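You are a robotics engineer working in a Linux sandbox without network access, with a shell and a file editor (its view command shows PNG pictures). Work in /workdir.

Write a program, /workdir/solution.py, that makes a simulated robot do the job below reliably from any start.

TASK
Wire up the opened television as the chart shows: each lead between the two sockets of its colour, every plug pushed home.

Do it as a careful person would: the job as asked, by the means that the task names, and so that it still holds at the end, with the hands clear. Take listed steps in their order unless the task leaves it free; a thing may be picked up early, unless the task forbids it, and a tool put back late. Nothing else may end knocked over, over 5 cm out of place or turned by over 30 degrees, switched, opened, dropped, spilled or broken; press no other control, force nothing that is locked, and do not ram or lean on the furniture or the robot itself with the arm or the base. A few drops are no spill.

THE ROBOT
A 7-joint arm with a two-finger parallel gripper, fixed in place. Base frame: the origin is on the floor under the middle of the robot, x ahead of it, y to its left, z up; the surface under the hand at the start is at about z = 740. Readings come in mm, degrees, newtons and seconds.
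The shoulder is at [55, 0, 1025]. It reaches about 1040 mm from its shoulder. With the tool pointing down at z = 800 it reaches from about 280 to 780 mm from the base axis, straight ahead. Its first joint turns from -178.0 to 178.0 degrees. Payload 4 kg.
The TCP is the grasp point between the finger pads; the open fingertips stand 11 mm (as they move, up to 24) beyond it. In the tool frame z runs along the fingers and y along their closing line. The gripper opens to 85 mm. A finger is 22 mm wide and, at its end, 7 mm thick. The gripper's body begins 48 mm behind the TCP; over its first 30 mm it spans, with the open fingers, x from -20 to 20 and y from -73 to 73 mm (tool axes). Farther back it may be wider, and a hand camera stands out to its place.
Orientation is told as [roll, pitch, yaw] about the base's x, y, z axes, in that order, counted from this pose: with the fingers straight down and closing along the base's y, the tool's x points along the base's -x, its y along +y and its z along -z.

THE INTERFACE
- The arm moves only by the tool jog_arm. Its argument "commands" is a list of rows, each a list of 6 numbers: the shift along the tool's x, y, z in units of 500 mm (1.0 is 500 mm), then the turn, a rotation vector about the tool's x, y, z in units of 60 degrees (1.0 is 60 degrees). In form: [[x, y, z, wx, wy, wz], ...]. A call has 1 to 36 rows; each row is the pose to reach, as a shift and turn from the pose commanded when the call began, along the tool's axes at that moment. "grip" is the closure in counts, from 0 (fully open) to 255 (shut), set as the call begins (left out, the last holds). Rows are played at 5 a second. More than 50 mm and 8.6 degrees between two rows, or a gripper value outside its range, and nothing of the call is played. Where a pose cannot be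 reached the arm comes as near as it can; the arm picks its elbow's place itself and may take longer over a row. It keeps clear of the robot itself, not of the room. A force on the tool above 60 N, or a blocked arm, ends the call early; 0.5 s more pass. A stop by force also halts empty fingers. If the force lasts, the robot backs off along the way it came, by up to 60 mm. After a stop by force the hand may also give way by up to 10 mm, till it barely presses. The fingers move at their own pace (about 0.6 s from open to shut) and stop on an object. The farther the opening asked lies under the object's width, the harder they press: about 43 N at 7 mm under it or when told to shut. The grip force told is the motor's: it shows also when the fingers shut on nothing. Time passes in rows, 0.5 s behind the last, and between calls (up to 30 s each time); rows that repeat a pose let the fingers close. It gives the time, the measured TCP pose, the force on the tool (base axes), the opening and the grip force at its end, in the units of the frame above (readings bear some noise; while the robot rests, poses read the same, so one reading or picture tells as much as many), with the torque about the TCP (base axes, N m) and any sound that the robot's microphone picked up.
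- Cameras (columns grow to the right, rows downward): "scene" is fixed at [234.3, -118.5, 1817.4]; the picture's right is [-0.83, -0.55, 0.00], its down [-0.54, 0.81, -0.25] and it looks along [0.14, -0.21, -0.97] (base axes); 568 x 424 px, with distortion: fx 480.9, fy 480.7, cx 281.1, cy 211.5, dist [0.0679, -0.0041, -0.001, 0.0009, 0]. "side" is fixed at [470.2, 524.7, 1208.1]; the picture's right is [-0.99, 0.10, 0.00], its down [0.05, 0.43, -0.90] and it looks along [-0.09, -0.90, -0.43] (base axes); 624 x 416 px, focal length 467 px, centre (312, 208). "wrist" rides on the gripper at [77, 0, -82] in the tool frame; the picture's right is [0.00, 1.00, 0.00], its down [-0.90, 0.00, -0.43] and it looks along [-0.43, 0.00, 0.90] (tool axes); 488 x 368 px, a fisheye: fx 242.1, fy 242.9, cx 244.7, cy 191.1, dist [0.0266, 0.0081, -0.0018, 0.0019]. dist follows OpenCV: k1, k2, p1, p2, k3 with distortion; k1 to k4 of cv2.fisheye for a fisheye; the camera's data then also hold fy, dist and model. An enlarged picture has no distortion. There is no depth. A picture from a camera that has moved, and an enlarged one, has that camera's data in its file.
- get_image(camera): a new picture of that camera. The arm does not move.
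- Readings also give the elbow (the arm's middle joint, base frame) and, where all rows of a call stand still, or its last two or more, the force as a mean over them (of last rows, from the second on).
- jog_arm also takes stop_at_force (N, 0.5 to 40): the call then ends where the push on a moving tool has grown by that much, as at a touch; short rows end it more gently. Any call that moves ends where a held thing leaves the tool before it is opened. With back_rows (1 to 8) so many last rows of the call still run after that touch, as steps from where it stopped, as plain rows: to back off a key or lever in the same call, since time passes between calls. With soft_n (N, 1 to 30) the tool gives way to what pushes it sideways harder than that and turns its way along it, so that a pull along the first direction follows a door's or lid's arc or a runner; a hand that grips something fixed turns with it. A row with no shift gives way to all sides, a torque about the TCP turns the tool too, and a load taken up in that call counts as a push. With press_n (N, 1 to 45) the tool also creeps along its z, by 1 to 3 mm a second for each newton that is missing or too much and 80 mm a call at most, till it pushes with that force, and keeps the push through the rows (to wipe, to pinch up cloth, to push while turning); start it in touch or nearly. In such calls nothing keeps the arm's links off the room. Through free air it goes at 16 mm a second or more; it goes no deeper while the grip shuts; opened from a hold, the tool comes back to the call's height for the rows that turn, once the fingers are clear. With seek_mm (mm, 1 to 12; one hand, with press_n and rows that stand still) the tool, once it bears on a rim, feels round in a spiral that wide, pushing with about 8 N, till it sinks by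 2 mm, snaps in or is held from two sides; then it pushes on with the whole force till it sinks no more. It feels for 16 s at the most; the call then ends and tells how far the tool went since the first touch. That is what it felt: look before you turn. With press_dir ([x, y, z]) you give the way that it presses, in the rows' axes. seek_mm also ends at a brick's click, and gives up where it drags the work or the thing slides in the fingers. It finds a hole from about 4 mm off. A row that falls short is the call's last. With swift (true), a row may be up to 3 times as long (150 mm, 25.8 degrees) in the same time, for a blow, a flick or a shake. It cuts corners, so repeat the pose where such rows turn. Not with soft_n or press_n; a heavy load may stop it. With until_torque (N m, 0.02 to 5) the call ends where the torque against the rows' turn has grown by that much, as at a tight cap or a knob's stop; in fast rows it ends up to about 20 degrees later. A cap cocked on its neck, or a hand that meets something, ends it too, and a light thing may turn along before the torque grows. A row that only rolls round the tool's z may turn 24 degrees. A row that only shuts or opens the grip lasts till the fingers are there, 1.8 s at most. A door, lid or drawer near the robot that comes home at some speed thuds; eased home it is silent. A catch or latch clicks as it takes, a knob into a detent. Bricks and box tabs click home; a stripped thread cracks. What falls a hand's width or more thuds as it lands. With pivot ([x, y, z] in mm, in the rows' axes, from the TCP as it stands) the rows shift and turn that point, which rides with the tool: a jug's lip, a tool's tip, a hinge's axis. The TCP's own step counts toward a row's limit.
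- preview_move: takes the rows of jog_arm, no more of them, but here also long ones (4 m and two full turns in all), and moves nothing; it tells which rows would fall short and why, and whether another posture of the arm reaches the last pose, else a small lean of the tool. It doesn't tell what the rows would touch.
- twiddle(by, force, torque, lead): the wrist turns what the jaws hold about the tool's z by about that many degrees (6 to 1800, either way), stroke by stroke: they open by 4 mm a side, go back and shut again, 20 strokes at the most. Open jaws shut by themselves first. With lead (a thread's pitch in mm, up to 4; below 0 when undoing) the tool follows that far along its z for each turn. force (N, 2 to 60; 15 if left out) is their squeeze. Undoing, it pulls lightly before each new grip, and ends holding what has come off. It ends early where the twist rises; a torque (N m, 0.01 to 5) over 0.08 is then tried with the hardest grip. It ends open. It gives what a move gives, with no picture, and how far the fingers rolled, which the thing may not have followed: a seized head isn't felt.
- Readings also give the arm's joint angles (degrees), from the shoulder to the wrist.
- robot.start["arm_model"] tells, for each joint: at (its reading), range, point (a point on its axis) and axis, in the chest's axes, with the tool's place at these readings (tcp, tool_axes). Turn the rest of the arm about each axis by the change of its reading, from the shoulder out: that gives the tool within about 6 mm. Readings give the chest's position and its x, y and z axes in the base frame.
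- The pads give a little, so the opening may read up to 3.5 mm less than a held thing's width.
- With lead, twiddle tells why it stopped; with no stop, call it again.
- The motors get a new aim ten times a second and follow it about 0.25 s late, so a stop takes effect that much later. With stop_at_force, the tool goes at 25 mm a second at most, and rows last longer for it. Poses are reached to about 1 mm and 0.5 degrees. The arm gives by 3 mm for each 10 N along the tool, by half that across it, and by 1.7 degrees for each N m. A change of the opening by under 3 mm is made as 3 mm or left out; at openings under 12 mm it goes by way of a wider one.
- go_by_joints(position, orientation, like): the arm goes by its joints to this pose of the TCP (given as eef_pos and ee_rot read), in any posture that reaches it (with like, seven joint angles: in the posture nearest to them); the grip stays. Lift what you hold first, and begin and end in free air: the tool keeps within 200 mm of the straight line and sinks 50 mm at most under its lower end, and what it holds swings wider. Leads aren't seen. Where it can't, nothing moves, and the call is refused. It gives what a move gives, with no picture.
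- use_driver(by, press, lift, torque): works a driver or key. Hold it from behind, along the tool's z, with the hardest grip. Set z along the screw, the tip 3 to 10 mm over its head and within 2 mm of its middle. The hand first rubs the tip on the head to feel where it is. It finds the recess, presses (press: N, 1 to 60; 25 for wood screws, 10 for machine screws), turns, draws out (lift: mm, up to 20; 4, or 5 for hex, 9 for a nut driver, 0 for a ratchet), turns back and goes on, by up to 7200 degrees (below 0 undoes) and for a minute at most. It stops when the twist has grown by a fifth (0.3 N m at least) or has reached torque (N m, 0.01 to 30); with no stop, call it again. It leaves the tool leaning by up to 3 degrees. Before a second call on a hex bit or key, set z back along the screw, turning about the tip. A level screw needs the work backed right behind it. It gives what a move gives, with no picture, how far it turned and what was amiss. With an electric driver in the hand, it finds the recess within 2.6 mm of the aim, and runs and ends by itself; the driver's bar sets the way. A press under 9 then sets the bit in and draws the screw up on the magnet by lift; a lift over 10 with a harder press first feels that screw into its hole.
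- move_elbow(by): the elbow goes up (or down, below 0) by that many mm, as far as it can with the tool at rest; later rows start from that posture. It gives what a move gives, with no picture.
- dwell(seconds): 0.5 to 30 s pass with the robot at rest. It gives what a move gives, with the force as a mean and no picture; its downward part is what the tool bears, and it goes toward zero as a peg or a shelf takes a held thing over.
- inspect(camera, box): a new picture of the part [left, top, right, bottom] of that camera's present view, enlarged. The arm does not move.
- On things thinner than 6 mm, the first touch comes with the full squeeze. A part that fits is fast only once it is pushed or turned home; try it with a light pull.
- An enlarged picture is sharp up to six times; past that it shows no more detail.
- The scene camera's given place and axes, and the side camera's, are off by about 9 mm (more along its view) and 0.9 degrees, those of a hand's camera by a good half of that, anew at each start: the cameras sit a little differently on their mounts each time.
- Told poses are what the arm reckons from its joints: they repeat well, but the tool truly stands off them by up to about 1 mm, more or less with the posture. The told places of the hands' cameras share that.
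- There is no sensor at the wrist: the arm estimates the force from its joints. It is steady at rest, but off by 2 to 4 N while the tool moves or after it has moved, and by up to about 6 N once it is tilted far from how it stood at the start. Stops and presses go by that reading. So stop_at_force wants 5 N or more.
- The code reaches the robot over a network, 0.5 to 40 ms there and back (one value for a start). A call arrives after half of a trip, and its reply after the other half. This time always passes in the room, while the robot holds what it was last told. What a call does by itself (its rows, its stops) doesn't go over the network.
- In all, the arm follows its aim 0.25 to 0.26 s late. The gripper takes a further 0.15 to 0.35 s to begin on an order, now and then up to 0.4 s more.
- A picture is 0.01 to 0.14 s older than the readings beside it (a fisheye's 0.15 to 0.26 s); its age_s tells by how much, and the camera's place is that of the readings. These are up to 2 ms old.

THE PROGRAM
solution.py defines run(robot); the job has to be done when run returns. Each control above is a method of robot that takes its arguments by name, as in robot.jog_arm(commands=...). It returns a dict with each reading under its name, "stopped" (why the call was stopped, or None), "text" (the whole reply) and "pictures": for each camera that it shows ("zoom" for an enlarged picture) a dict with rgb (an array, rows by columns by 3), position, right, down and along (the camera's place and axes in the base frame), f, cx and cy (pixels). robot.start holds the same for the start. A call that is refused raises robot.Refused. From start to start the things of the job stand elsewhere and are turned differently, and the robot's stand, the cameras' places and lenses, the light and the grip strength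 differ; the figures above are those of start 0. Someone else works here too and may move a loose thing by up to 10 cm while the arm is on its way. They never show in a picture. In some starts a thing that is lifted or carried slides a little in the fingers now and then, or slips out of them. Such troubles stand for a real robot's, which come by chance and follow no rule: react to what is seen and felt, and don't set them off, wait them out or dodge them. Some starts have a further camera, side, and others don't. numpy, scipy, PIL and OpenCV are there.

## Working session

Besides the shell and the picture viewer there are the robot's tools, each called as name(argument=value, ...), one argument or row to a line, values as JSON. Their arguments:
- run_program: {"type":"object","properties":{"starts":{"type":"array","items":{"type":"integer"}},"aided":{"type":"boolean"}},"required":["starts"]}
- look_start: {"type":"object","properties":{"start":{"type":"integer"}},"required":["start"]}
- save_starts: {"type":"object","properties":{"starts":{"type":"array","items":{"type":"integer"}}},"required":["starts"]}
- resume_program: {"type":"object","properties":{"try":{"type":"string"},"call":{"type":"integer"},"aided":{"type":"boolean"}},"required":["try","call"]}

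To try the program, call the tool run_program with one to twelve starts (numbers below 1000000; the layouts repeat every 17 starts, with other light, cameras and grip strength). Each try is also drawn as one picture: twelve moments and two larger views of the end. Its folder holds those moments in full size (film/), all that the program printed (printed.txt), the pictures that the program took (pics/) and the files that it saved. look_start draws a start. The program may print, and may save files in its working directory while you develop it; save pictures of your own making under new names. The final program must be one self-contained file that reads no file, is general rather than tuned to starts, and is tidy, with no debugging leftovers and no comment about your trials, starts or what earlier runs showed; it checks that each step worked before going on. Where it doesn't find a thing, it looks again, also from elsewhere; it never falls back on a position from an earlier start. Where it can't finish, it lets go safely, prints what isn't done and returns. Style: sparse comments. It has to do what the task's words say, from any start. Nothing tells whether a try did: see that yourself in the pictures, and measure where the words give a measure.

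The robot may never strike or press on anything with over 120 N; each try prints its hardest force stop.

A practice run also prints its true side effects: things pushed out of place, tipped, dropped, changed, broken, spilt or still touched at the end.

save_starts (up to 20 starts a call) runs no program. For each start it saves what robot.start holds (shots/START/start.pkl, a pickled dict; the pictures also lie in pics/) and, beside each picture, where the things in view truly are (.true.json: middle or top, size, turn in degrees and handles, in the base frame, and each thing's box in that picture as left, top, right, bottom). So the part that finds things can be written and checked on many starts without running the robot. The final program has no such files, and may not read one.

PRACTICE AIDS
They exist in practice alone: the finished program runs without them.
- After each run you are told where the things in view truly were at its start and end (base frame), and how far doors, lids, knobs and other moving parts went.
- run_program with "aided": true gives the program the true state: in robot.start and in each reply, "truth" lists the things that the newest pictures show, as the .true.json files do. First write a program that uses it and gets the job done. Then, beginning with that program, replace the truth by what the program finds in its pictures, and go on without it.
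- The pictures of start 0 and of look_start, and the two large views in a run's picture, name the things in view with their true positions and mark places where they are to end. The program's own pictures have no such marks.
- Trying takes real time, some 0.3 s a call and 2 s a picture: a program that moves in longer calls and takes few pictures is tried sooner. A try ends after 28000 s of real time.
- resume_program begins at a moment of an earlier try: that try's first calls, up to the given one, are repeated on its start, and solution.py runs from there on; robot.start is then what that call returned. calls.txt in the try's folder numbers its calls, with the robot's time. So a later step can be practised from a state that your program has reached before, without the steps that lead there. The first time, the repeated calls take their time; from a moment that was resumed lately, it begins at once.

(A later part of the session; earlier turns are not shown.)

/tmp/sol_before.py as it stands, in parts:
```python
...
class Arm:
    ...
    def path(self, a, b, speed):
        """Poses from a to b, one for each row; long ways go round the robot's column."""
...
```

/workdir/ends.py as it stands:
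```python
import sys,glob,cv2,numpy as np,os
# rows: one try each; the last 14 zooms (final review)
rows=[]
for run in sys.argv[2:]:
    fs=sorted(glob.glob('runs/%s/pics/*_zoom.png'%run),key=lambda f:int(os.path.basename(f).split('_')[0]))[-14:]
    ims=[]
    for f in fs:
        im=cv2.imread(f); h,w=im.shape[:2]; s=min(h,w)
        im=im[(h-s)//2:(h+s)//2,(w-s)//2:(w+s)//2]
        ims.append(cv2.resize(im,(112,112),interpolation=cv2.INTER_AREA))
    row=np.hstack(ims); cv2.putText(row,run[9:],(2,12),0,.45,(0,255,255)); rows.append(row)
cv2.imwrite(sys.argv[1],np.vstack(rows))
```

View /workdir/v/ends_a.png

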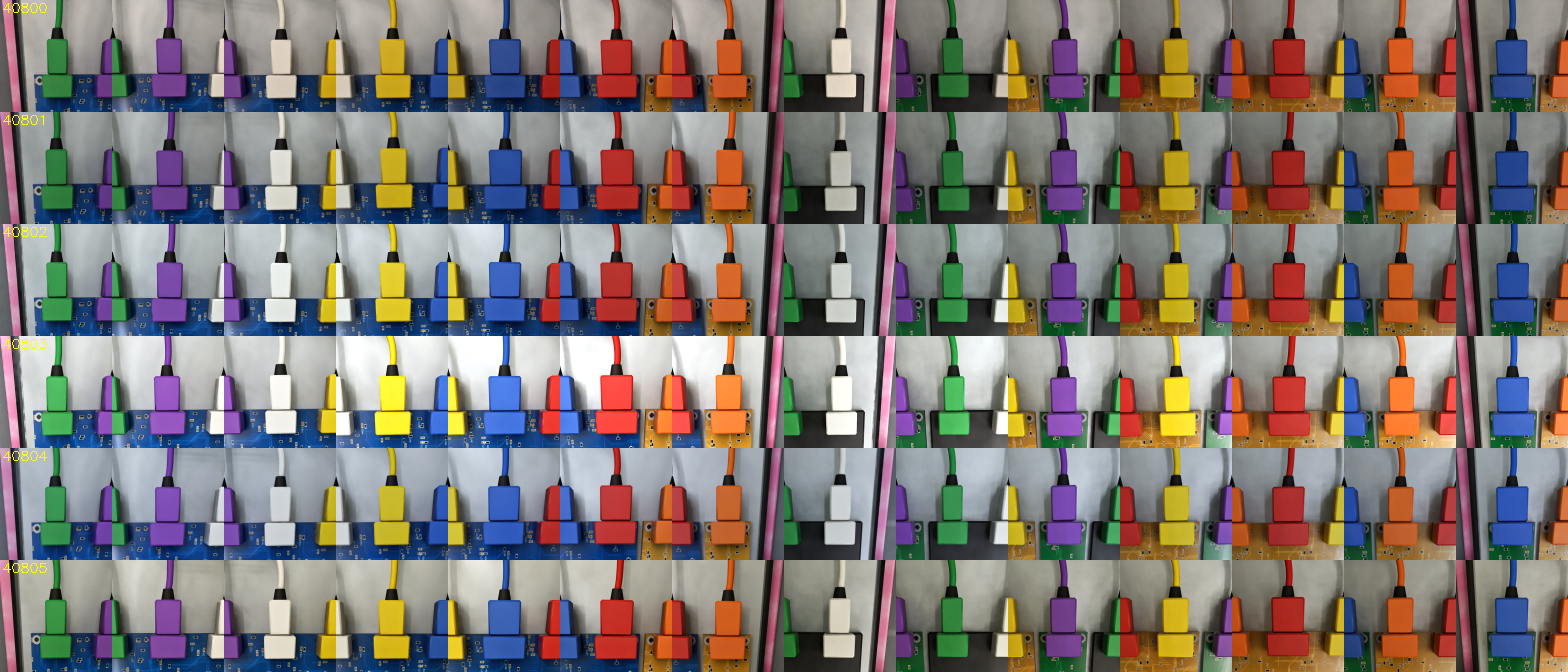

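View /workdir/v/ends_b.png

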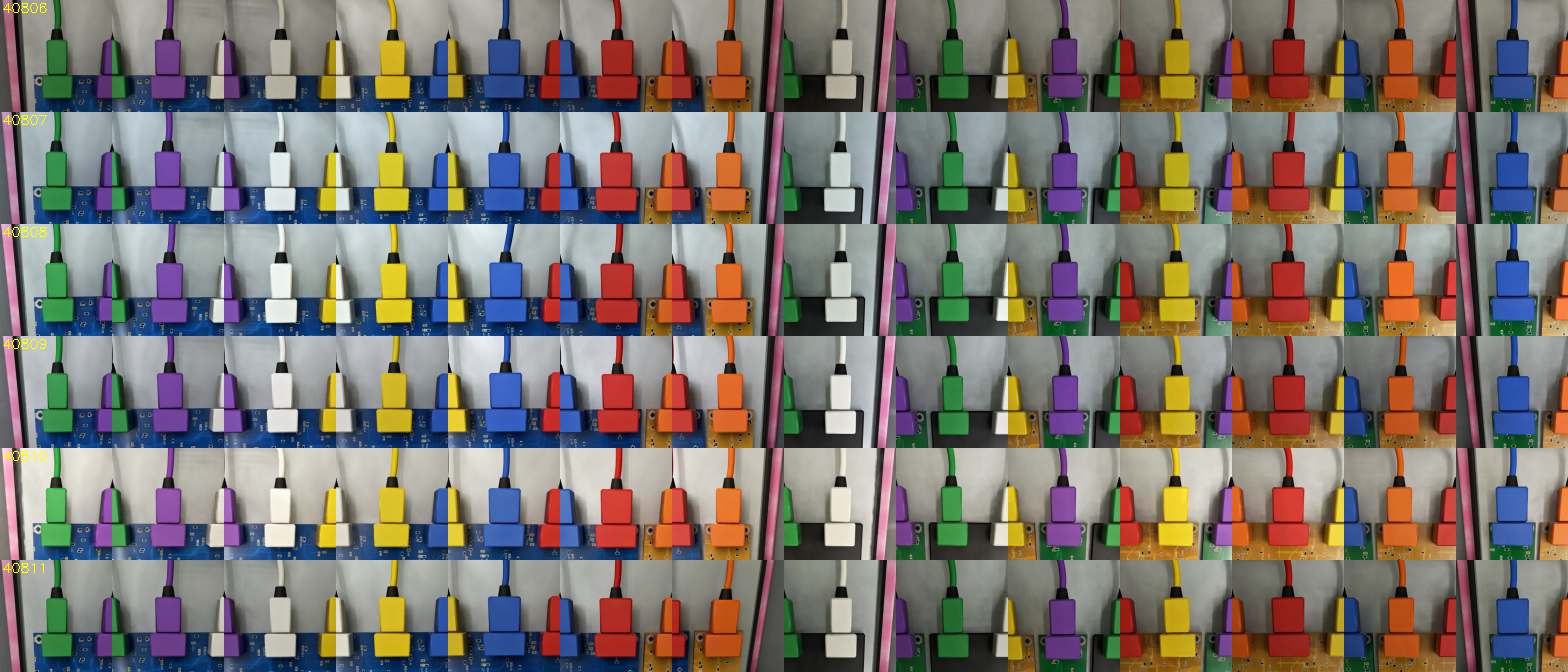

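run_program(
  starts=[40812,40813,40814,40815,40816,68011,68009,68002,68005,68007,68014,68016],
)

```text
start 40812: the program ran to its end; ended at 653 s after 444 calls; force stops 0; side effects: none; picture: runs/045_start40812/film.png
truly, at the start (base frame, mm): red lead middle [513.0, -120.0, 743.0]; red plug middle [446.0, -32.0, 746.0], turned 37.0 degrees; red plug middle [579.0, -209.0, 746.0], turned -143.0 degrees; green lead middle [660.0, -147.0, 743.0]; green plug middle [563.0, -95.0, 746.0], turned 62.0 degrees; green plug middle [758.0, -199.0, 746.0], turned -118.0 degrees; orange lead middle [599.0, -79.0, 743.0]; orange plug middle [504.0, -21.0, 746.0], turned 59.0 degrees; orange plug middle [693.0, -137.0, 746.0], turned -121.0 degrees; purple lead middle [625.0, -1.0, 743.0]; purple plug middle [521.0, 36.0, 746.0], turned 70.0 degrees; purple plug middle [729.0, -40.0, 746.0], turned -110.0 degrees; yellow lead middle [112.0, -528.0, 743.0]; yellow plug middle [26.0, -458.0, 746.0], turned 47.0 degrees; yellow plug middle [203.0, -590.0, 746.0], turned -121.0 degrees; blue lead middle [190.0, -629.0, 743.0]
truly, at the end (base frame, mm): red lead middle [376.0, -386.0, 777.0]; red plug middle [345.0, -470.0, 784.0], turned 135.0 degrees; red plug middle [443.0, -318.0, 785.0], turned -45.0 degrees; green lead middle [289.0, -290.0, 777.0]; green plug middle [363.0, -237.0, 784.0], turned -44.0 degrees; green plug middle [211.0, -335.0, 785.0], turned 136.0 degrees; orange lead middle [439.0, -424.0, 778.0]; orange plug middle [372.0, -497.0, 785.0], turned 134.0 degrees; orange plug middle [470.0, -345.0, 785.0], turned -45.0 degrees; purple lead middle [323.0, -326.0, 777.0]; purple plug middle [389.0, -264.0, 784.0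], turned -44.0 degrees; purple plug middle [238.0, -362.0, 785.0], turned 135.0 degrees; yellow lead middle [344.0, -352.0, 778.0]; yellow plug middle [416.0, -291.0, 785.0], turned -44.0 degrees; yellow plug middle [291.0, -416.0, 785.0], turned 135.0 degrees; blue lead middle [407.0, -406.0, 777.0]
All 14 plugs are home.

start 40813: the program ran to its end; ended at 628 s after 438 calls; force stops 0; side effects: none; picture: runs/045_start40813/film.png
truly, at the start (base frame, mm): red lead middle [604.0, -101.0, 744.0]; red plug middle [524.0, -25.0, 750.0], turned 52.0 degrees; red plug middle [671.0, -188.0, 746.0], turned -146.0 degrees; green lead middle [558.0, -55.0, 745.0]; green plug middle [468.0, 9.0, 746.0], turned 50.0 degrees; green plug middle [655.0, -106.0, 747.0], turned -111.0 degrees; orange lead middle [714.0, -89.0, 743.0]; orange plug middle [623.0, -25.0, 746.0], turned 55.0 degrees; orange plug middle [804.0, -152.0, 746.0], turned -125.0 degrees; purple lead middle [651.0, 49.0, 743.0]; purple plug middle [543.0, 70.0, 746.0], turned 78.0 degrees; purple plug middle [759.0, 26.0, 746.0], turned -102.0 degrees; yellow lead middle [258.0, -556.0, 743.0]; yellow plug middle [172.0, -487.0, 746.0], turned 49.0 degrees; yellow plug middle [343.0, -626.0, 746.0], turned -132.0 degrees; blue lead middle [206.0, -551.0, 743.0]
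truly, at the end (base frame, mm): red lead middle [412.0, -328.0, 780.0]; red plug middle [345.0, -399.0, 785.0], turned 134.0 degrees; red plug middle [443.0, -247.0, 785.0], turned -45.0 degrees; green lead middle [288.0, -219.0, 777.0]; green plug middle [363.0, -167.0, 785.0], turned -44.0 degrees; green plug middle [211.0, -265.0, 784.0], turned 135.0 degrees; orange lead middle [403.0, -343.0, 777.0]; orange plug middle [372.0, -426.0, 784.0], turned 135.0 degrees; orange plug middle [470.0, -274.0, 785.0], turned -46.0 degrees; purple lead middle [320.0, -250.0, 777.0]; purple plug middle [389.0, -193.0, 784.0], turned -44.0 degrees; purple plug middle [237.0, -291.0, 784.0], turned 135.0 degrees; yellow lead middle [370.0, -295.0, 777.0]; yellow plug middle [416.0, -220.0, 785.0], turned -44.0 degrees; yellow plug middle [291.0, -345.0, 784.0], turned 135.0 degrees; blue lead middle [409.0, -338.0, 779.0]
All 14 plugs are home.

start 40814: the program ran to its end; ended at 666 s after 460 calls; force stops 0; side effects: none; picture: runs/045_start40814/film.png
truly, at the start (base frame, mm): red lead middle [448.0, 283.0, 746.0]; red plug middle [340.0, 304.0, 747.0], turned 77.0 degrees; red plug middle [558.0, 269.0, 747.0], turned -94.0 degrees; green lead middle [391.0, 299.0, 743.0]; green plug middle [290.0, 256.0, 746.0], turned 112.0 degrees; green plug middle [493.0, 343.0, 746.0], turned -66.0 degrees; orange lead middle [485.0, 302.0, 743.0]; orange plug middle [382.0, 261.0, 746.0], turned 107.0 degrees; orange plug middle [582.0, 355.0, 746.0], turned -58.0 degrees; purple lead middle [561.0, 471.0, 743.0]; purple plug middle [451.0, 456.0, 746.0], turned 98.0 degrees; purple plug middle [670.0, 485.0, 746.0], turned -82.0 degrees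; yellow lead middle [492.0, -293.0, 743.0]; yellow plug middle [393.0, -243.0, 746.0], turned 63.0 degrees; yellow plug middle [590.0, -344.0, 746.0], turned -117.0 degrees; blue lead middle [393.0, -368.0, 743.0]
truly, at the end (base frame, mm): red lead middle [525.0, 7.0, 777.0]; red plug middle [488.0, 88.0, 784.0], turned 0.0 degrees; red plug middle [526.0, -88.0, 784.0], turned 180.0 degrees; green lead middle [360.0, -1.0, 777.0]; green plug middle [374.0, 88.0, 784.0], turned 0.0 degrees; green plug middle [336.0, -88.0, 784.0], turned -180.0 degrees; orange lead middle [562.0, 10.0, 778.0]; orange plug middle [564.0, -88.0, 785.0], turned 179.0 degrees; orange plug middle [526.0, 88.0, 785.0], turned 0.0 degrees; purple lead middle [410.0, -2.0, 777.0]; purple plug middle [412.0, 88.0, 785.0], turned 1.0 degrees; purple plug middle [374.0, -88.0, 784.0], turned 180.0 degrees; yellow lead middle [471.0, 3.0, 778.0]; yellow plug middle [450.0, 88.0, 785.0], turned 1.0 degrees; yellow plug middle [450.0, -88.0, 785.0], turned 180.0 degrees; blue lead middle [527.0, 0.0, 779.0]
All 14 plugs are home.

start 40815: the program ran to its end; ended at 648 s after 441 calls; force stops 0; side effects: none; picture: runs/045_start40815/film.png
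truly, at the start (base frame, mm): red lead middle [472.0, 309.0, 744.0]; red plug middle [374.0, 360.0, 747.0], turned 58.0 degrees; red plug middle [573.0, 264.0, 746.0], turned -113.0 degrees; green lead middle [460.0, 366.0, 743.0]; green plug middle [361.0, 417.0, 746.0], turned 63.0 degrees; green plug middle [558.0, 315.0, 746.0], turned -117.0 degrees; orange lead middle [370.0, 342.0, 744.0]; orange plug middle [259.0, 334.0, 746.0], turned 93.0 degrees; orange plug middle [480.0, 346.0, 750.0], turned -89.0 degrees; purple lead middle [343.0, 437.0, 743.0]; purple plug middle [233.0, 423.0, 746.0], turned 97.0 degrees; purple plug middle [452.0, 450.0, 746.0], turned -83.0 degrees; yellow lead middle [368.0, -252.0, 743.0]; yellow plug middle [258.0, -251.0, 746.0], turned 89.0 degrees; yellow plug middle [479.0, -254.0, 746.0], turned -91.0 degrees; blue lead middle [370.0, -338.0, 743.0]
truly, at the end (base frame, mm): red lead middle [439.0, -7.0, 777.0]; red plug middle [476.0, -88.0, 784.0], turned -180.0 degrees; red plug middle [438.0, 88.0, 785.0], turned 0.0 degrees; green lead middle [312.0, -1.0, 777.0]; green plug middle [324.0, 88.0, 785.0], turned 1.0 degrees; green plug middle [286.0, -88.0, 785.0], turned -179.0 degrees; orange lead middle [511.0, 10.0, 778.0]; orange plug middle [514.0, -88.0, 785.0], turned 179.0 degrees; orange plug middle [476.0, 88.0, 785.0], turned 0.0 degrees; purple lead middle [359.0, -2.0, 777.0]; purple plug middle [362.0, 88.0, 784.0], turned 0.0 degrees; purple plug middle [324.0, -88.0, 785.0], turned 179.0 degrees; yellow lead middle [394.0, -5.0, 778.0]; yellow plug middle [400.0, 88.0, 785.0], turned 1.0 degrees; yellow plug middle [400.0, -88.0, 784.0], turned -180.0 degrees; blue lead middle [475.0, 0.0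, 777.0]
All 14 plugs are home.

start 40816: the program ran to its end; ended at 650 s after 448 calls; force stops 0; side effects: none; picture: runs/045_start40816/film.png
truly, at the start (base frame, mm): red lead middle [594.0, -232.0, 743.0]; red plug middle [506.0, -165.0, 746.0], turned 52.0 degrees; red plug middle [681.0, -300.0, 746.0], turned -128.0 degrees; green lead middle [684.0, -189.0, 743.0]; green plug middle [582.0, -147.0, 746.0], turned 67.0 degrees; green plug middle [785.0, -232.0, 746.0], turned -113.0 degrees; orange lead middle [621.0, -75.0, 743.0]; orange plug middle [526.0, -19.0, 746.0], turned 59.0 degrees; orange plug middle [716.0, -132.0, 746.0], turned -121.0 degrees; purple lead middle [750.0, -64.0, 743.0]; purple plug middle [661.0, 1.0, 746.0], turned 53.0 degrees; purple plug middle [838.0, -130.0, 746.0], turned -127.0 degrees; yellow lead middle [172.0, -527.0, 743.0]; yellow plug middle [90.0, -453.0, 746.0], turned 48.0 degrees; yellow plug middle [253.0, -602.0, 746.0], turned -132.0 degrees; blue lead middle [157.0, -630.0, 743.0]
truly, at the end (base frame, mm): red lead middle [447.0, -437.0, 779.0]; red plug middle [479.0, -353.0, 784.0], turned -45.0 degrees; red plug middle [381.0, -505.0, 785.0], turned 134.0 degrees; green lead middle [326.0, -327.0, 777.0]; green plug middle [398.0, -273.0, 784.0], turned -44.0 degrees; green plug middle [246.0, -371.0, 785.0], turned 135.0 degrees; orange lead middle [438.0, -449.0, 777.0]; orange plug middle [407.0, -532.0, 785.0], turned 136.0 degrees; orange plug middle [505.0, -380.0, 784.0], turned -45.0 degrees; purple lead middle [359.0, -362.0, 777.0]; purple plug middle [425.0, -300.0, 785.0], turned -44.0 degrees; purple plug middle [273.0, -398.0, 785.0], turned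 135.0 degrees; yellow lead middle [406.0, -401.0, 778.0]; yellow plug middle [452.0, -326.0, 784.0], turned -44.0 degrees; yellow plug middle [327.0, -451.0, 785.0], turned 135.0 degrees; blue lead middle [444.0, -445.0, 779.0]
Trying again: there is no room for the fingers beside the red plug
All 14 plugs are home.

start 68011: the program ran to its end; ended at 667 s after 457 calls; force stops 0; side effects: none; picture: runs/045_start68011/film.png
truly, at the start (base frame, mm): red lead middle [600.0, -375.0, 745.0]; red plug middle [543.0, -281.0, 747.0], turned 31.0 degrees; red plug middle [657.0, -470.0, 746.0], turned -148.0 degrees; green lead middle [522.0, -313.0, 745.0]; green plug middle [452.0, -228.0, 746.0], turned 42.0 degrees; green plug middle [586.0, -402.0, 755.0], turned -147.0 degrees; orange lead middle [579.0, -333.0, 744.0]; orange plug middle [481.0, -282.0, 747.0], turned 63.0 degrees; orange plug middle [677.0, -385.0, 746.0], turned -118.0 degrees; purple lead middle [691.0, -161.0, 743.0]; purple plug middle [590.0, -116.0, 746.0], turned 66.0 degrees; purple plug middle [791.0, -206.0, 746.0], turned -114.0 degrees; yellow lead middle [153.0, -691.0, 743.0]; yellow plug middle [68.0, -619.0, 746.0], turned 50.0 degrees; yellow plug middle [237.0, -762.0, 746.0], turned -130.0 degrees; blue lead middle [142.0, -814.0, 744.0]
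truly, at the end (base frame, mm): red lead middle [376.0, -527.0, 778.0]; red plug middle [345.0, -611.0, 785.0], turned 135.0 degrees; red plug middle [443.0, -459.0, 785.0], turned -46.0 degrees; green lead middle [290.0, -433.0, 777.0]; green plug middle [363.0, -379.0, 785.0], turned -44.0 degrees; green plug middle [211.0, -477.0, 784.0], turned 135.0 degrees; orange lead middle [439.0, -566.0, 778.0]; orange plug middle [372.0, -638.0, 785.0], turned 135.0 degrees; orange plug middle [470.0, -486.0, 785.0], turned -45.0 degrees; purple lead middle [324.0, -467.0, 777.0]; purple plug middle [389.0, -405.0, 784.0], turned -44.0 degrees; purple plug middle [238.0, -504.0, 785.0], turned 135.0 degrees; yellow lead middle [344.0, -493.0, 778.0]; yellow plug middle [416.0, -432.0, 784.0], turned -45.0 degrees; yellow plug middle [291.0, -557.0, 784.0], turned 135.0 degrees; blue lead middle [407.0, -547.0, 777.0]
Trying again: there is no room for the fingers beside the orange plug
All 14 plugs are home.

start 68009: the program ran to its end; ended at 648 s after 450 calls; force stops 0; side effects: none; picture: runs/045_start68009/film.png
truly, at the start (base frame, mm): red lead middle [666.0, -180.0, 743.0]; red plug middle [590.0, -100.0, 746.0], turned 43.0 degrees; red plug middle [742.0, -261.0, 746.0], turned -136.0 degrees; green lead middle [795.0, -129.0, 743.0]; green plug middle [708.0, -61.0, 746.0], turned 49.0 degrees; green plug middle [887.0, -191.0, 746.0], turned -122.0 degrees; orange lead middle [748.0, -145.0, 743.0]; orange plug middle [675.0, -62.0, 746.0], turned 34.0 degrees; orange plug middle [836.0, -210.0, 746.0], turned -120.0 degrees; purple lead middle [887.0, -83.0, 743.0]; purple plug middle [786.0, -40.0, 746.0], turned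 67.0 degrees; purple plug middle [989.0, -127.0, 746.0], turned -113.0 degrees; yellow lead middle [367.0, -641.0, 743.0]; yellow plug middle [285.0, -566.0, 746.0], turned 47.0 degrees; yellow plug middle [448.0, -716.0, 746.0], turned -133.0 degrees; blue lead middle [214.0, -571.0, 743.0]
truly, at the end (base frame, mm): red lead middle [554.0, -399.0, 779.0]; red plug middle [487.0, -470.0, 784.0], turned 135.0 degrees; red plug middle [584.0, -318.0, 785.0], turned -45.0 degrees; green lead middle [437.0, -298.0, 777.0]; green plug middle [504.0, -237.0, 784.0], turned -44.0 degrees; green plug middle [352.0, -335.0, 785.0], turned 135.0 degrees; orange lead middle [544.0, -413.0, 777.0]; orange plug middle [513.0, -496.0, 784.0], turned 136.0 degrees; orange plug middle [611.0, -345.0, 784.0], turned -45.0 degrees; purple lead middle [463.0, -322.0, 777.0]; purple plug middle [531.0, -264.0, 784.0], turned -44.0 degrees; purple plug middle [379.0, -362.0, 785.0], turned 135.0 degrees; yellow lead middle [512.0, -366.0, 778.0]; yellow plug middle [558.0, -291.0, 785.0], turned -44.0 degrees; yellow plug middle [433.0, -416.0, 784.0], turned 135.0 degrees; blue lead middle [549.0, -408.0, 779.0]
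All 14 plugs are home.

start 68002: the program ran to its end; ended at 702 s after 474 calls; force stops 0; side effects: none; picture: runs/045_start68002/film.png
truly, at the start (base frame, mm): red lead middle [500.0, -65.0, 743.0]; red plug middle [452.0, 34.0, 746.0], turned 31.0 degrees; red plug middle [531.0, -171.0, 747.0], turned -168.0 degrees; green lead middle [488.0, -61.0, 745.0]; green plug middle [388.0, -14.0, 746.0], turned 64.0 degrees; green plug middle [588.0, -110.0, 747.0], turned -116.0 degrees; orange lead middle [549.0, -158.0, 746.0]; orange plug middle [465.0, -87.0, 747.0], turned 52.0 degrees; orange plug middle [625.0, -238.0, 746.0], turned -139.0 degrees; purple lead middle [679.0, -54.0, 743.0]; purple plug middle [617.0, 37.0, 746.0], turned 34.0 degrees; purple plug middle [741.0, -146.0, 746.0], turned -146.0 degrees; yellow lead middle [81.0, -528.0, 743.0]; yellow plug middle [57.0, -420.0, 746.0], turned 12.0 degrees; yellow plug middle [103.0, -636.0, 746.0], turned -168.0 degrees; blue lead middle [192.0, -550.0, 743.0]
truly, at the end (base frame, mm): red lead middle [377.0, -363.0, 780.0]; red plug middle [310.0, -434.0, 785.0], turned 134.0 degrees; red plug middle [408.0, -282.0, 785.0], turned -45.0 degrees; green lead middle [255.0, -256.0, 777.0]; green plug middle [327.0, -202.0, 784.0], turned -44.0 degrees; green plug middle [175.0, -300.0, 785.0], turned 136.0 degrees; orange lead middle [367.0, -378.0, 777.0]; orange plug middle [337.0, -461.0, 784.0], turned 135.0 degrees; orange plug middle [435.0, -309.0, 784.0], turned -45.0 degrees; purple lead middle [282.0, -282.0, 777.0]; purple plug middle [354.0, -229.0, 784.0], turned -45.0 degrees; purple plug middle [202.0, -327.0, 785.0], turned 136.0 degrees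; yellow lead middle [335.0, -330.0, 777.0]; yellow plug middle [381.0, -256.0, 784.0], turned -45.0 degrees; yellow plug middle [256.0, -381.0, 784.0], turned 135.0 degrees; blue lead middle [374.0, -375.0, 778.0]
Trying again: there is no room for the fingers beside the purple plug
Trying again: there is no room for the fingers beside the blue plug
All 14 plugs are home.

start 68005: the program ran to its end; ended at 651 s after 452 calls; force stops 0; side effects: none; picture: runs/045_start68005/film.png
truly, at the start (base frame, mm): red lead middle [437.0, -133.0, 743.0]; red plug middle [346.0, -70.0, 746.0], turned 55.0 degrees; red plug middle [527.0, -197.0, 746.0], turned -125.0 degrees; green lead middle [554.0, -142.0, 743.0]; green plug middle [479.0, -61.0, 746.0], turned 44.0 degrees; green plug middle [630.0, -221.0, 746.0], turned -134.0 degrees; orange lead middle [501.0, -111.0, 745.0]; orange plug middle [401.0, -63.0, 746.0], turned 60.0 degrees; orange plug middle [605.0, -144.0, 747.0], turned -100.0 degrees; purple lead middle [651.0, -59.0, 743.0]; purple plug middle [581.0, 26.0, 746.0], turned 39.0 degrees; purple plug middle [720.0, -146.0, 746.0], turned -141.0 degrees; yellow lead middle [60.0, -584.0, 743.0]; yellow plug middle [30.0, -477.0, 746.0], turned 15.0 degrees; yellow plug middle [88.0, -691.0, 746.0], turned -165.0 degrees; blue lead middle [105.0, -642.0, 745.0]
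truly, at the end (base frame, mm): red lead middle [341.0, -401.0, 778.0]; red plug middle [373.0, -318.0, 785.0], turned -45.0 degrees; red plug middle [274.0, -470.0, 784.0], turned 134.0 degrees; green lead middle [219.0, -291.0, 777.0]; green plug middle [292.0, -237.0, 785.0], turned -45.0 degrees; green plug middle [140.0, -335.0, 784.0], turned 135.0 degrees; orange lead middle [369.0, -426.0, 778.0]; orange plug middle [301.0, -497.0, 784.0], turned 135.0 degrees; orange plug middle [399.0, -345.0, 784.0], turned -45.0 degrees; purple lead middle [253.0, -326.0, 777.0]; purple plug middle [319.0, -264.0, 785.0], turned -44.0 degrees; purple plug middle [167.0, -362.0, 784.0], turned 135.0 degrees; yellow lead middle [300.0, -366.0, 778.0]; yellow plug middle [346.0, -291.0, 785.0], turned -44.0 degrees; yellow plug middle [221.0, -416.0, 785.0], turned 135.0 degrees; blue lead middle [338.0, -409.0, 778.0]
All 14 plugs are home.

start 68007: the program ran to its end; ended at 647 s after 441 calls; force stops 0; side effects: none; picture: runs/045_start68007/film.png
truly, at the start (base frame, mm): red lead middle [484.0, 280.0, 745.0]; red plug middle [375.0, 299.0, 747.0], turned 80.0 degrees; red plug middle [593.0, 263.0, 746.0], turned -97.0 degrees; green lead middle [462.0, 310.0, 743.0]; green plug middle [369.0, 250.0, 746.0], turned 122.0 degrees; green plug middle [556.0, 369.0, 746.0], turned -58.0 degrees; orange lead middle [465.0, 417.0, 743.0]; orange plug middle [355.0, 423.0, 746.0], turned 86.0 degrees; orange plug middle [575.0, 409.0, 746.0], turned -94.0 degrees; purple lead middle [471.0, 482.0, 743.0]; purple plug middle [361.0, 470.0, 746.0], turned 96.0 degrees; purple plug middle [581.0, 493.0, 746.0], turned -84.0 degrees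; yellow lead middle [441.0, -320.0, 743.0]; yellow plug middle [335.0, -287.0, 746.0], turned 73.0 degrees; yellow plug middle [546.0, -354.0, 746.0], turned -107.0 degrees; blue lead middle [493.0, -288.0, 743.0]
truly, at the end (base frame, mm): red lead middle [439.0, -7.0, 777.0]; red plug middle [476.0, -88.0, 784.0], turned -179.0 degrees; red plug middle [438.0, 88.0, 784.0], turned 0.0 degrees; green lead middle [312.0, -1.0, 777.0]; green plug middle [324.0, 88.0, 785.0], turned 1.0 degrees; green plug middle [286.0, -88.0, 785.0], turned -179.0 degrees; orange lead middle [510.0, 10.0, 778.0]; orange plug middle [514.0, -88.0, 784.0], turned 180.0 degrees; orange plug middle [476.0, 88.0, 784.0], turned 0.0 degrees; purple lead middle [359.0, -2.0, 777.0]; purple plug middle [362.0, 88.0, 784.0], turned 0.0 degrees; purple plug middle [324.0, -88.0, 785.0], turned -180.0 degrees; yellow lead middle [393.0, -5.0, 778.0]; yellow plug middle [400.0, 88.0, 785.0], turned 1.0 degrees; yellow plug middle [400.0, -88.0, 785.0], turned -180.0 degrees; blue lead middle [474.0, 1.0, 777.0]
All 14 plugs are home.

start 68014: the program ran to its end; ended at 684 s after 462 calls; force stops 0; side effects: none; picture: runs/045_start68014/film.png
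truly, at the start (base frame, mm): red lead middle [448.0, 283.0, 746.0]; red plug middle [340.0, 304.0, 747.0], turned 77.0 degrees; red plug middle [558.0, 269.0, 747.0], turned -94.0 degrees; green lead middle [391.0, 299.0, 743.0]; green plug middle [290.0, 256.0, 746.0], turned 112.0 degrees; green plug middle [493.0, 343.0, 746.0], turned -66.0 degrees; orange lead middle [485.0, 302.0, 743.0]; orange plug middle [382.0, 261.0, 746.0], turned 107.0 degrees; orange plug middle [582.0, 355.0, 746.0], turned -58.0 degrees; purple lead middle [561.0, 471.0, 743.0]; purple plug middle [451.0, 456.0, 746.0], turned 98.0 degrees; purple plug middle [670.0, 485.0, 746.0], turned -82.0 degrees; yellow lead middle [492.0, -293.0, 743.0]; yellow plug middle [393.0, -243.0, 746.0], turned 63.0 degrees; yellow plug middle [590.0, -344.0, 746.0], turned -117.0 degrees; blue lead middle [393.0, -368.0, 743.0]
truly, at the end (base frame, mm): red lead middle [525.0, 7.0, 777.0]; red plug middle [488.0, 88.0, 785.0], turned 0.0 degrees; red plug middle [526.0, -88.0, 784.0], turned 180.0 degrees; green lead middle [359.0, -1.0, 777.0]; green plug middle [374.0, 88.0, 784.0], turned 1.0 degrees; green plug middle [336.0, -88.0, 785.0], turned -180.0 degrees; orange lead middle [561.0, 10.0, 778.0]; orange plug middle [564.0, -88.0, 784.0], turned 180.0 degrees; orange plug middle [526.0, 88.0, 785.0], turned 0.0 degrees; purple lead middle [403.0, -1.0, 777.0]; purple plug middle [412.0, 88.0, 784.0], turned 1.0 degrees; purple plug middle [374.0, -88.0, 785.0], turned -179.0 degrees; yellow lead middle [470.0, 3.0, 778.0]; yellow plug middle [450.0, 88.0, 784.0], turned 0.0 degrees; yellow plug middle [450.0, -88.0, 785.0], turned 180.0 degrees; blue lead middle [527.0, 0.0,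 778.0]
All 14 plugs are home.

start 68016: the program ran to its end; ended at 646 s after 446 calls; force stops 0; side effects: none; picture: runs/045_start68016/film.png
truly, at the start (base frame, mm): red lead middle [594.0, -232.0, 743.0]; red plug middle [506.0, -165.0, 746.0], turned 52.0 degrees; red plug middle [681.0, -300.0, 746.0], turned -128.0 degrees; green lead middle [684.0, -189.0, 743.0]; green plug middle [582.0, -147.0, 746.0], turned 67.0 degrees; green plug middle [785.0, -232.0, 746.0], turned -113.0 degrees; orange lead middle [621.0, -75.0, 743.0]; orange plug middle [526.0, -19.0, 746.0], turned 59.0 degrees; orange plug middle [716.0, -132.0, 746.0], turned -121.0 degrees; purple lead middle [750.0, -64.0, 743.0]; purple plug middle [661.0, 1.0, 746.0], turned 53.0 degrees; purple plug middle [838.0, -130.0, 746.0], turned -127.0 degrees; yellow lead middle [172.0, -527.0, 743.0]; yellow plug middle [90.0, -453.0, 746.0], turned 48.0 degrees; yellow plug middle [253.0, -602.0, 746.0], turned -132.0 degrees; blue lead middle [157.0, -630.0, 743.0]
truly, at the end (base frame, mm): red lead middle [448.0, -436.0, 778.0]; red plug middle [479.0, -353.0, 785.0], turned -45.0 degrees; red plug middle [381.0, -505.0, 785.0], turned 134.0 degrees; green lead middle [326.0, -327.0, 777.0]; green plug middle [398.0, -273.0, 784.0], turned -44.0 degrees; green plug middle [246.0, -371.0, 785.0], turned 136.0 degrees; orange lead middle [475.0, -460.0, 778.0]; orange plug middle [407.0, -532.0, 784.0], turned 135.0 degrees; orange plug middle [505.0, -380.0, 785.0], turned -45.0 degrees; purple lead middle [359.0, -361.0, 777.0]; purple plug middle [425.0, -300.0, 785.0], turned -44.0 degrees; purple plug middle [273.0, -397.0, 785.0], turned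 135.0 degrees; yellow lead middle [406.0, -401.0, 778.0]; yellow plug middle [452.0, -327.0, 785.0], turned -44.0 degrees; yellow plug middle [327.0, -451.0, 785.0], turned 135.0 degrees; blue lead middle [443.0, -443.0, 779.0]
Trying again: there is no room for the fingers beside the red plug
All 14 plugs are home.
```

```bash
cd /workdir && cmp solution.py runs/045_start68016/solution.py && cmp solution.py runs/044_start40800/solution.py && echo same && python3 ends.py v/ends_a.png $(for k in 40812 40813 40814 40815 40816 68011; do echo 045_start$k; done); python3 ends.py v/ends_b.png $(for k in 68009 68002 68005 68007 68014 68016; do echo 045_start$k; done); for r in 044_start40800 044_start40807 044_start40808; do echo $r; cat runs/$r/printed.txt; awk '{print $4,$5,$6,$7,$8}' runs/$r/calls.txt | sort | uniq -c; ls runs/$r/pics | sed 's/^[0-9]*_//' | sort | uniq -c; done; cat runs/044_start40800/pics/506_zoom.json
```

```text
same
044_start40800
Trying again: the blue lead was lost or caught on the way
All 14 plugs are home.
      1 go_by_joints    
    145 inspect    
    304 jog_arm    
     11 move_elbow    
      1 scene.json
      1 scene.png
      1 side.json
      1 side.png
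      1 wrist.json
      1 wrist.png
    145 zoom.json
    145 zoom.png
044_start40807
Trying again: the yellow lead was lost or caught on the way
All 14 plugs are home.
      1 go_by_joints    
    145 inspect    
    301 jog_arm    
      9 move_elbow    
      1 scene.json
      1 scene.png
      1 side.json
      1 side.png
      1 wrist.json
      1 wrist.png
    145 zoom.json
    145 zoom.png
044_start40808
Trying again: the blue plug sits badly in the fingers
All 14 plugs are home.
      1 go_by_joints    
    146 inspect    
    313 jog_arm    
     10 move_elbow    
      1 scene.json
      1 scene.png
      1 side.json
      1 side.png
      1 wrist.json
      1 wrist.png
    146 zoom.json
    146 zoom.png
{"position": [497.0, -370.5, 938.8], "right": [-0.7113, 0.7029, -0.0017], "down": [0.6321, 0.6408, 0.4357], "along": [0.3074, 0.3088, -0.9001], "f": 921.0, "cx": 272.8, "cy": 756.7, "age_s": 0.226}
```

View /workdir/v/ends_a.png

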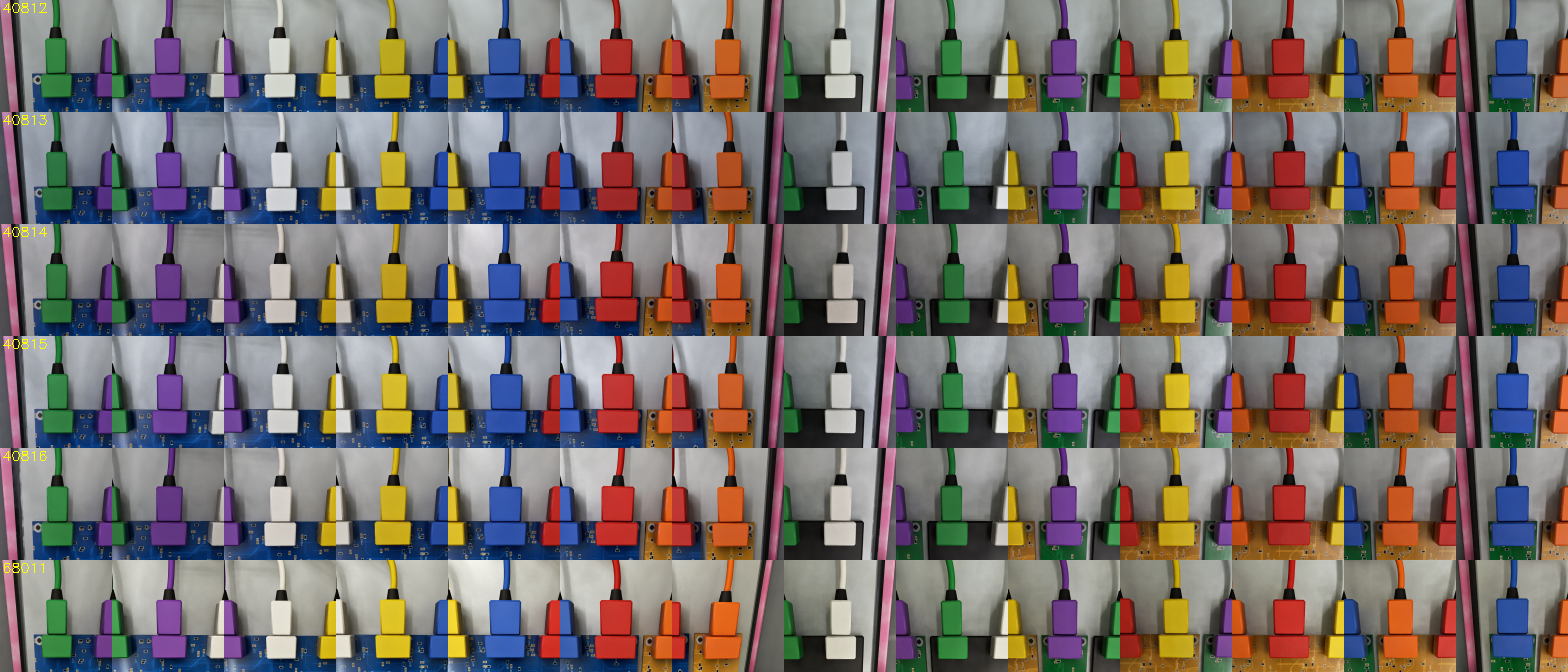

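View /workdir/v/ends_b.png

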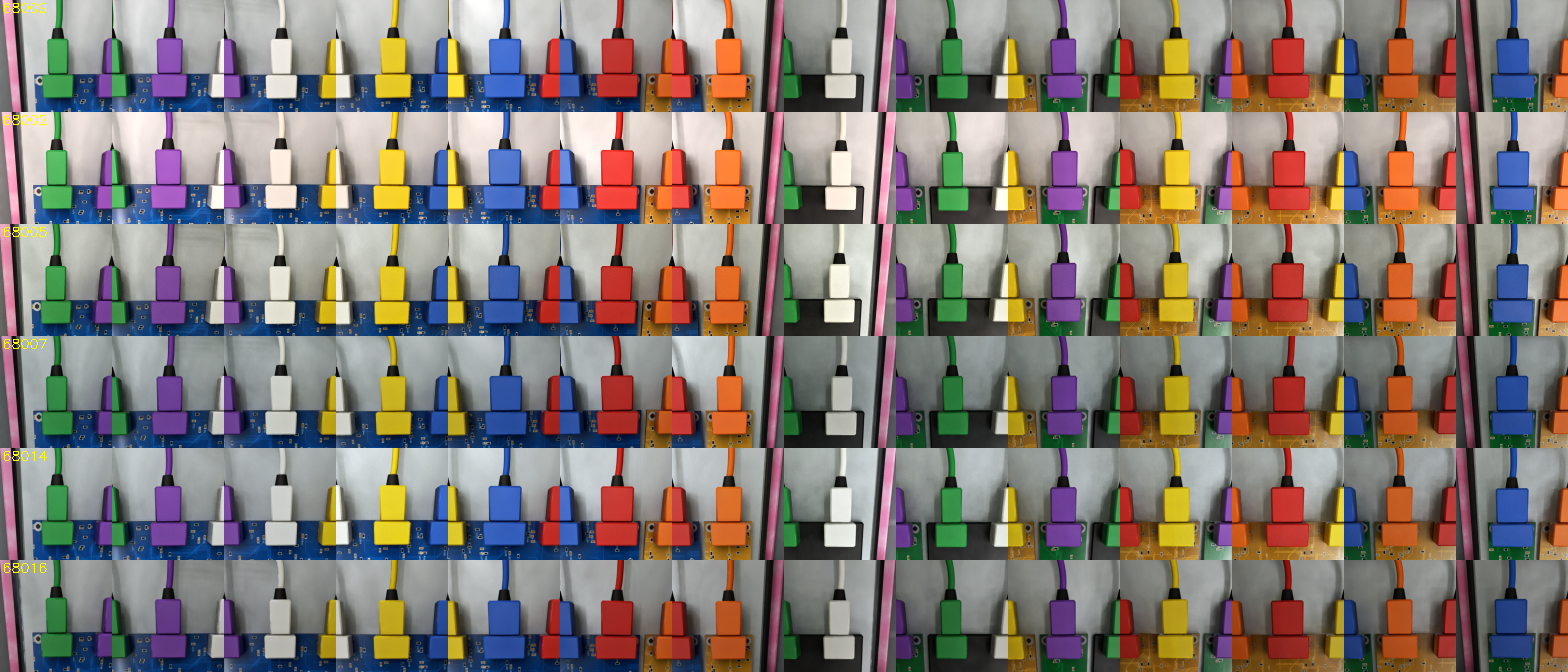

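```bash
cd /workdir && cat > strip.py <<'EOF'
import sys,glob,cv2,numpy as np,os
run,a,b,out=sys.argv[1],int(sys.argv[2]),int(sys.argv[3]),sys.argv[4]
S=int(sys.argv[5]) if len(sys.argv)>5 else 128
fs=sorted(glob.glob('runs/%s/pics/*_zoom.png'%run),key=lambda f:int(os.path.basename(f).split('_')[0]))
ims=[]
for i,f in list(enumerate(fs))[a:b]:
    im=cv2.resize(cv2.imread(f),(S,S),interpolation=cv2.INTER_AREA); cv2.putText(im,str(i),(2,12),0,.45,(0,255,255)); ims.append(im)
n=1536//S
ims+=[np.zeros((S,S,3),np.uint8)]*(-len(ims)%n)
cv2.imwrite(out,np.vstack([np.hstack(ims[i:i+n]) for i in range(0,len(ims),n)]))
EOF
python3 strip.py 044_start40800 72 132 v/s1.png; python3 strip.py 044_start40807 72 132 v/s2.png; python3 strip.py 044_start40808 72 132 v/s3.png
```

```text
(no output)
```

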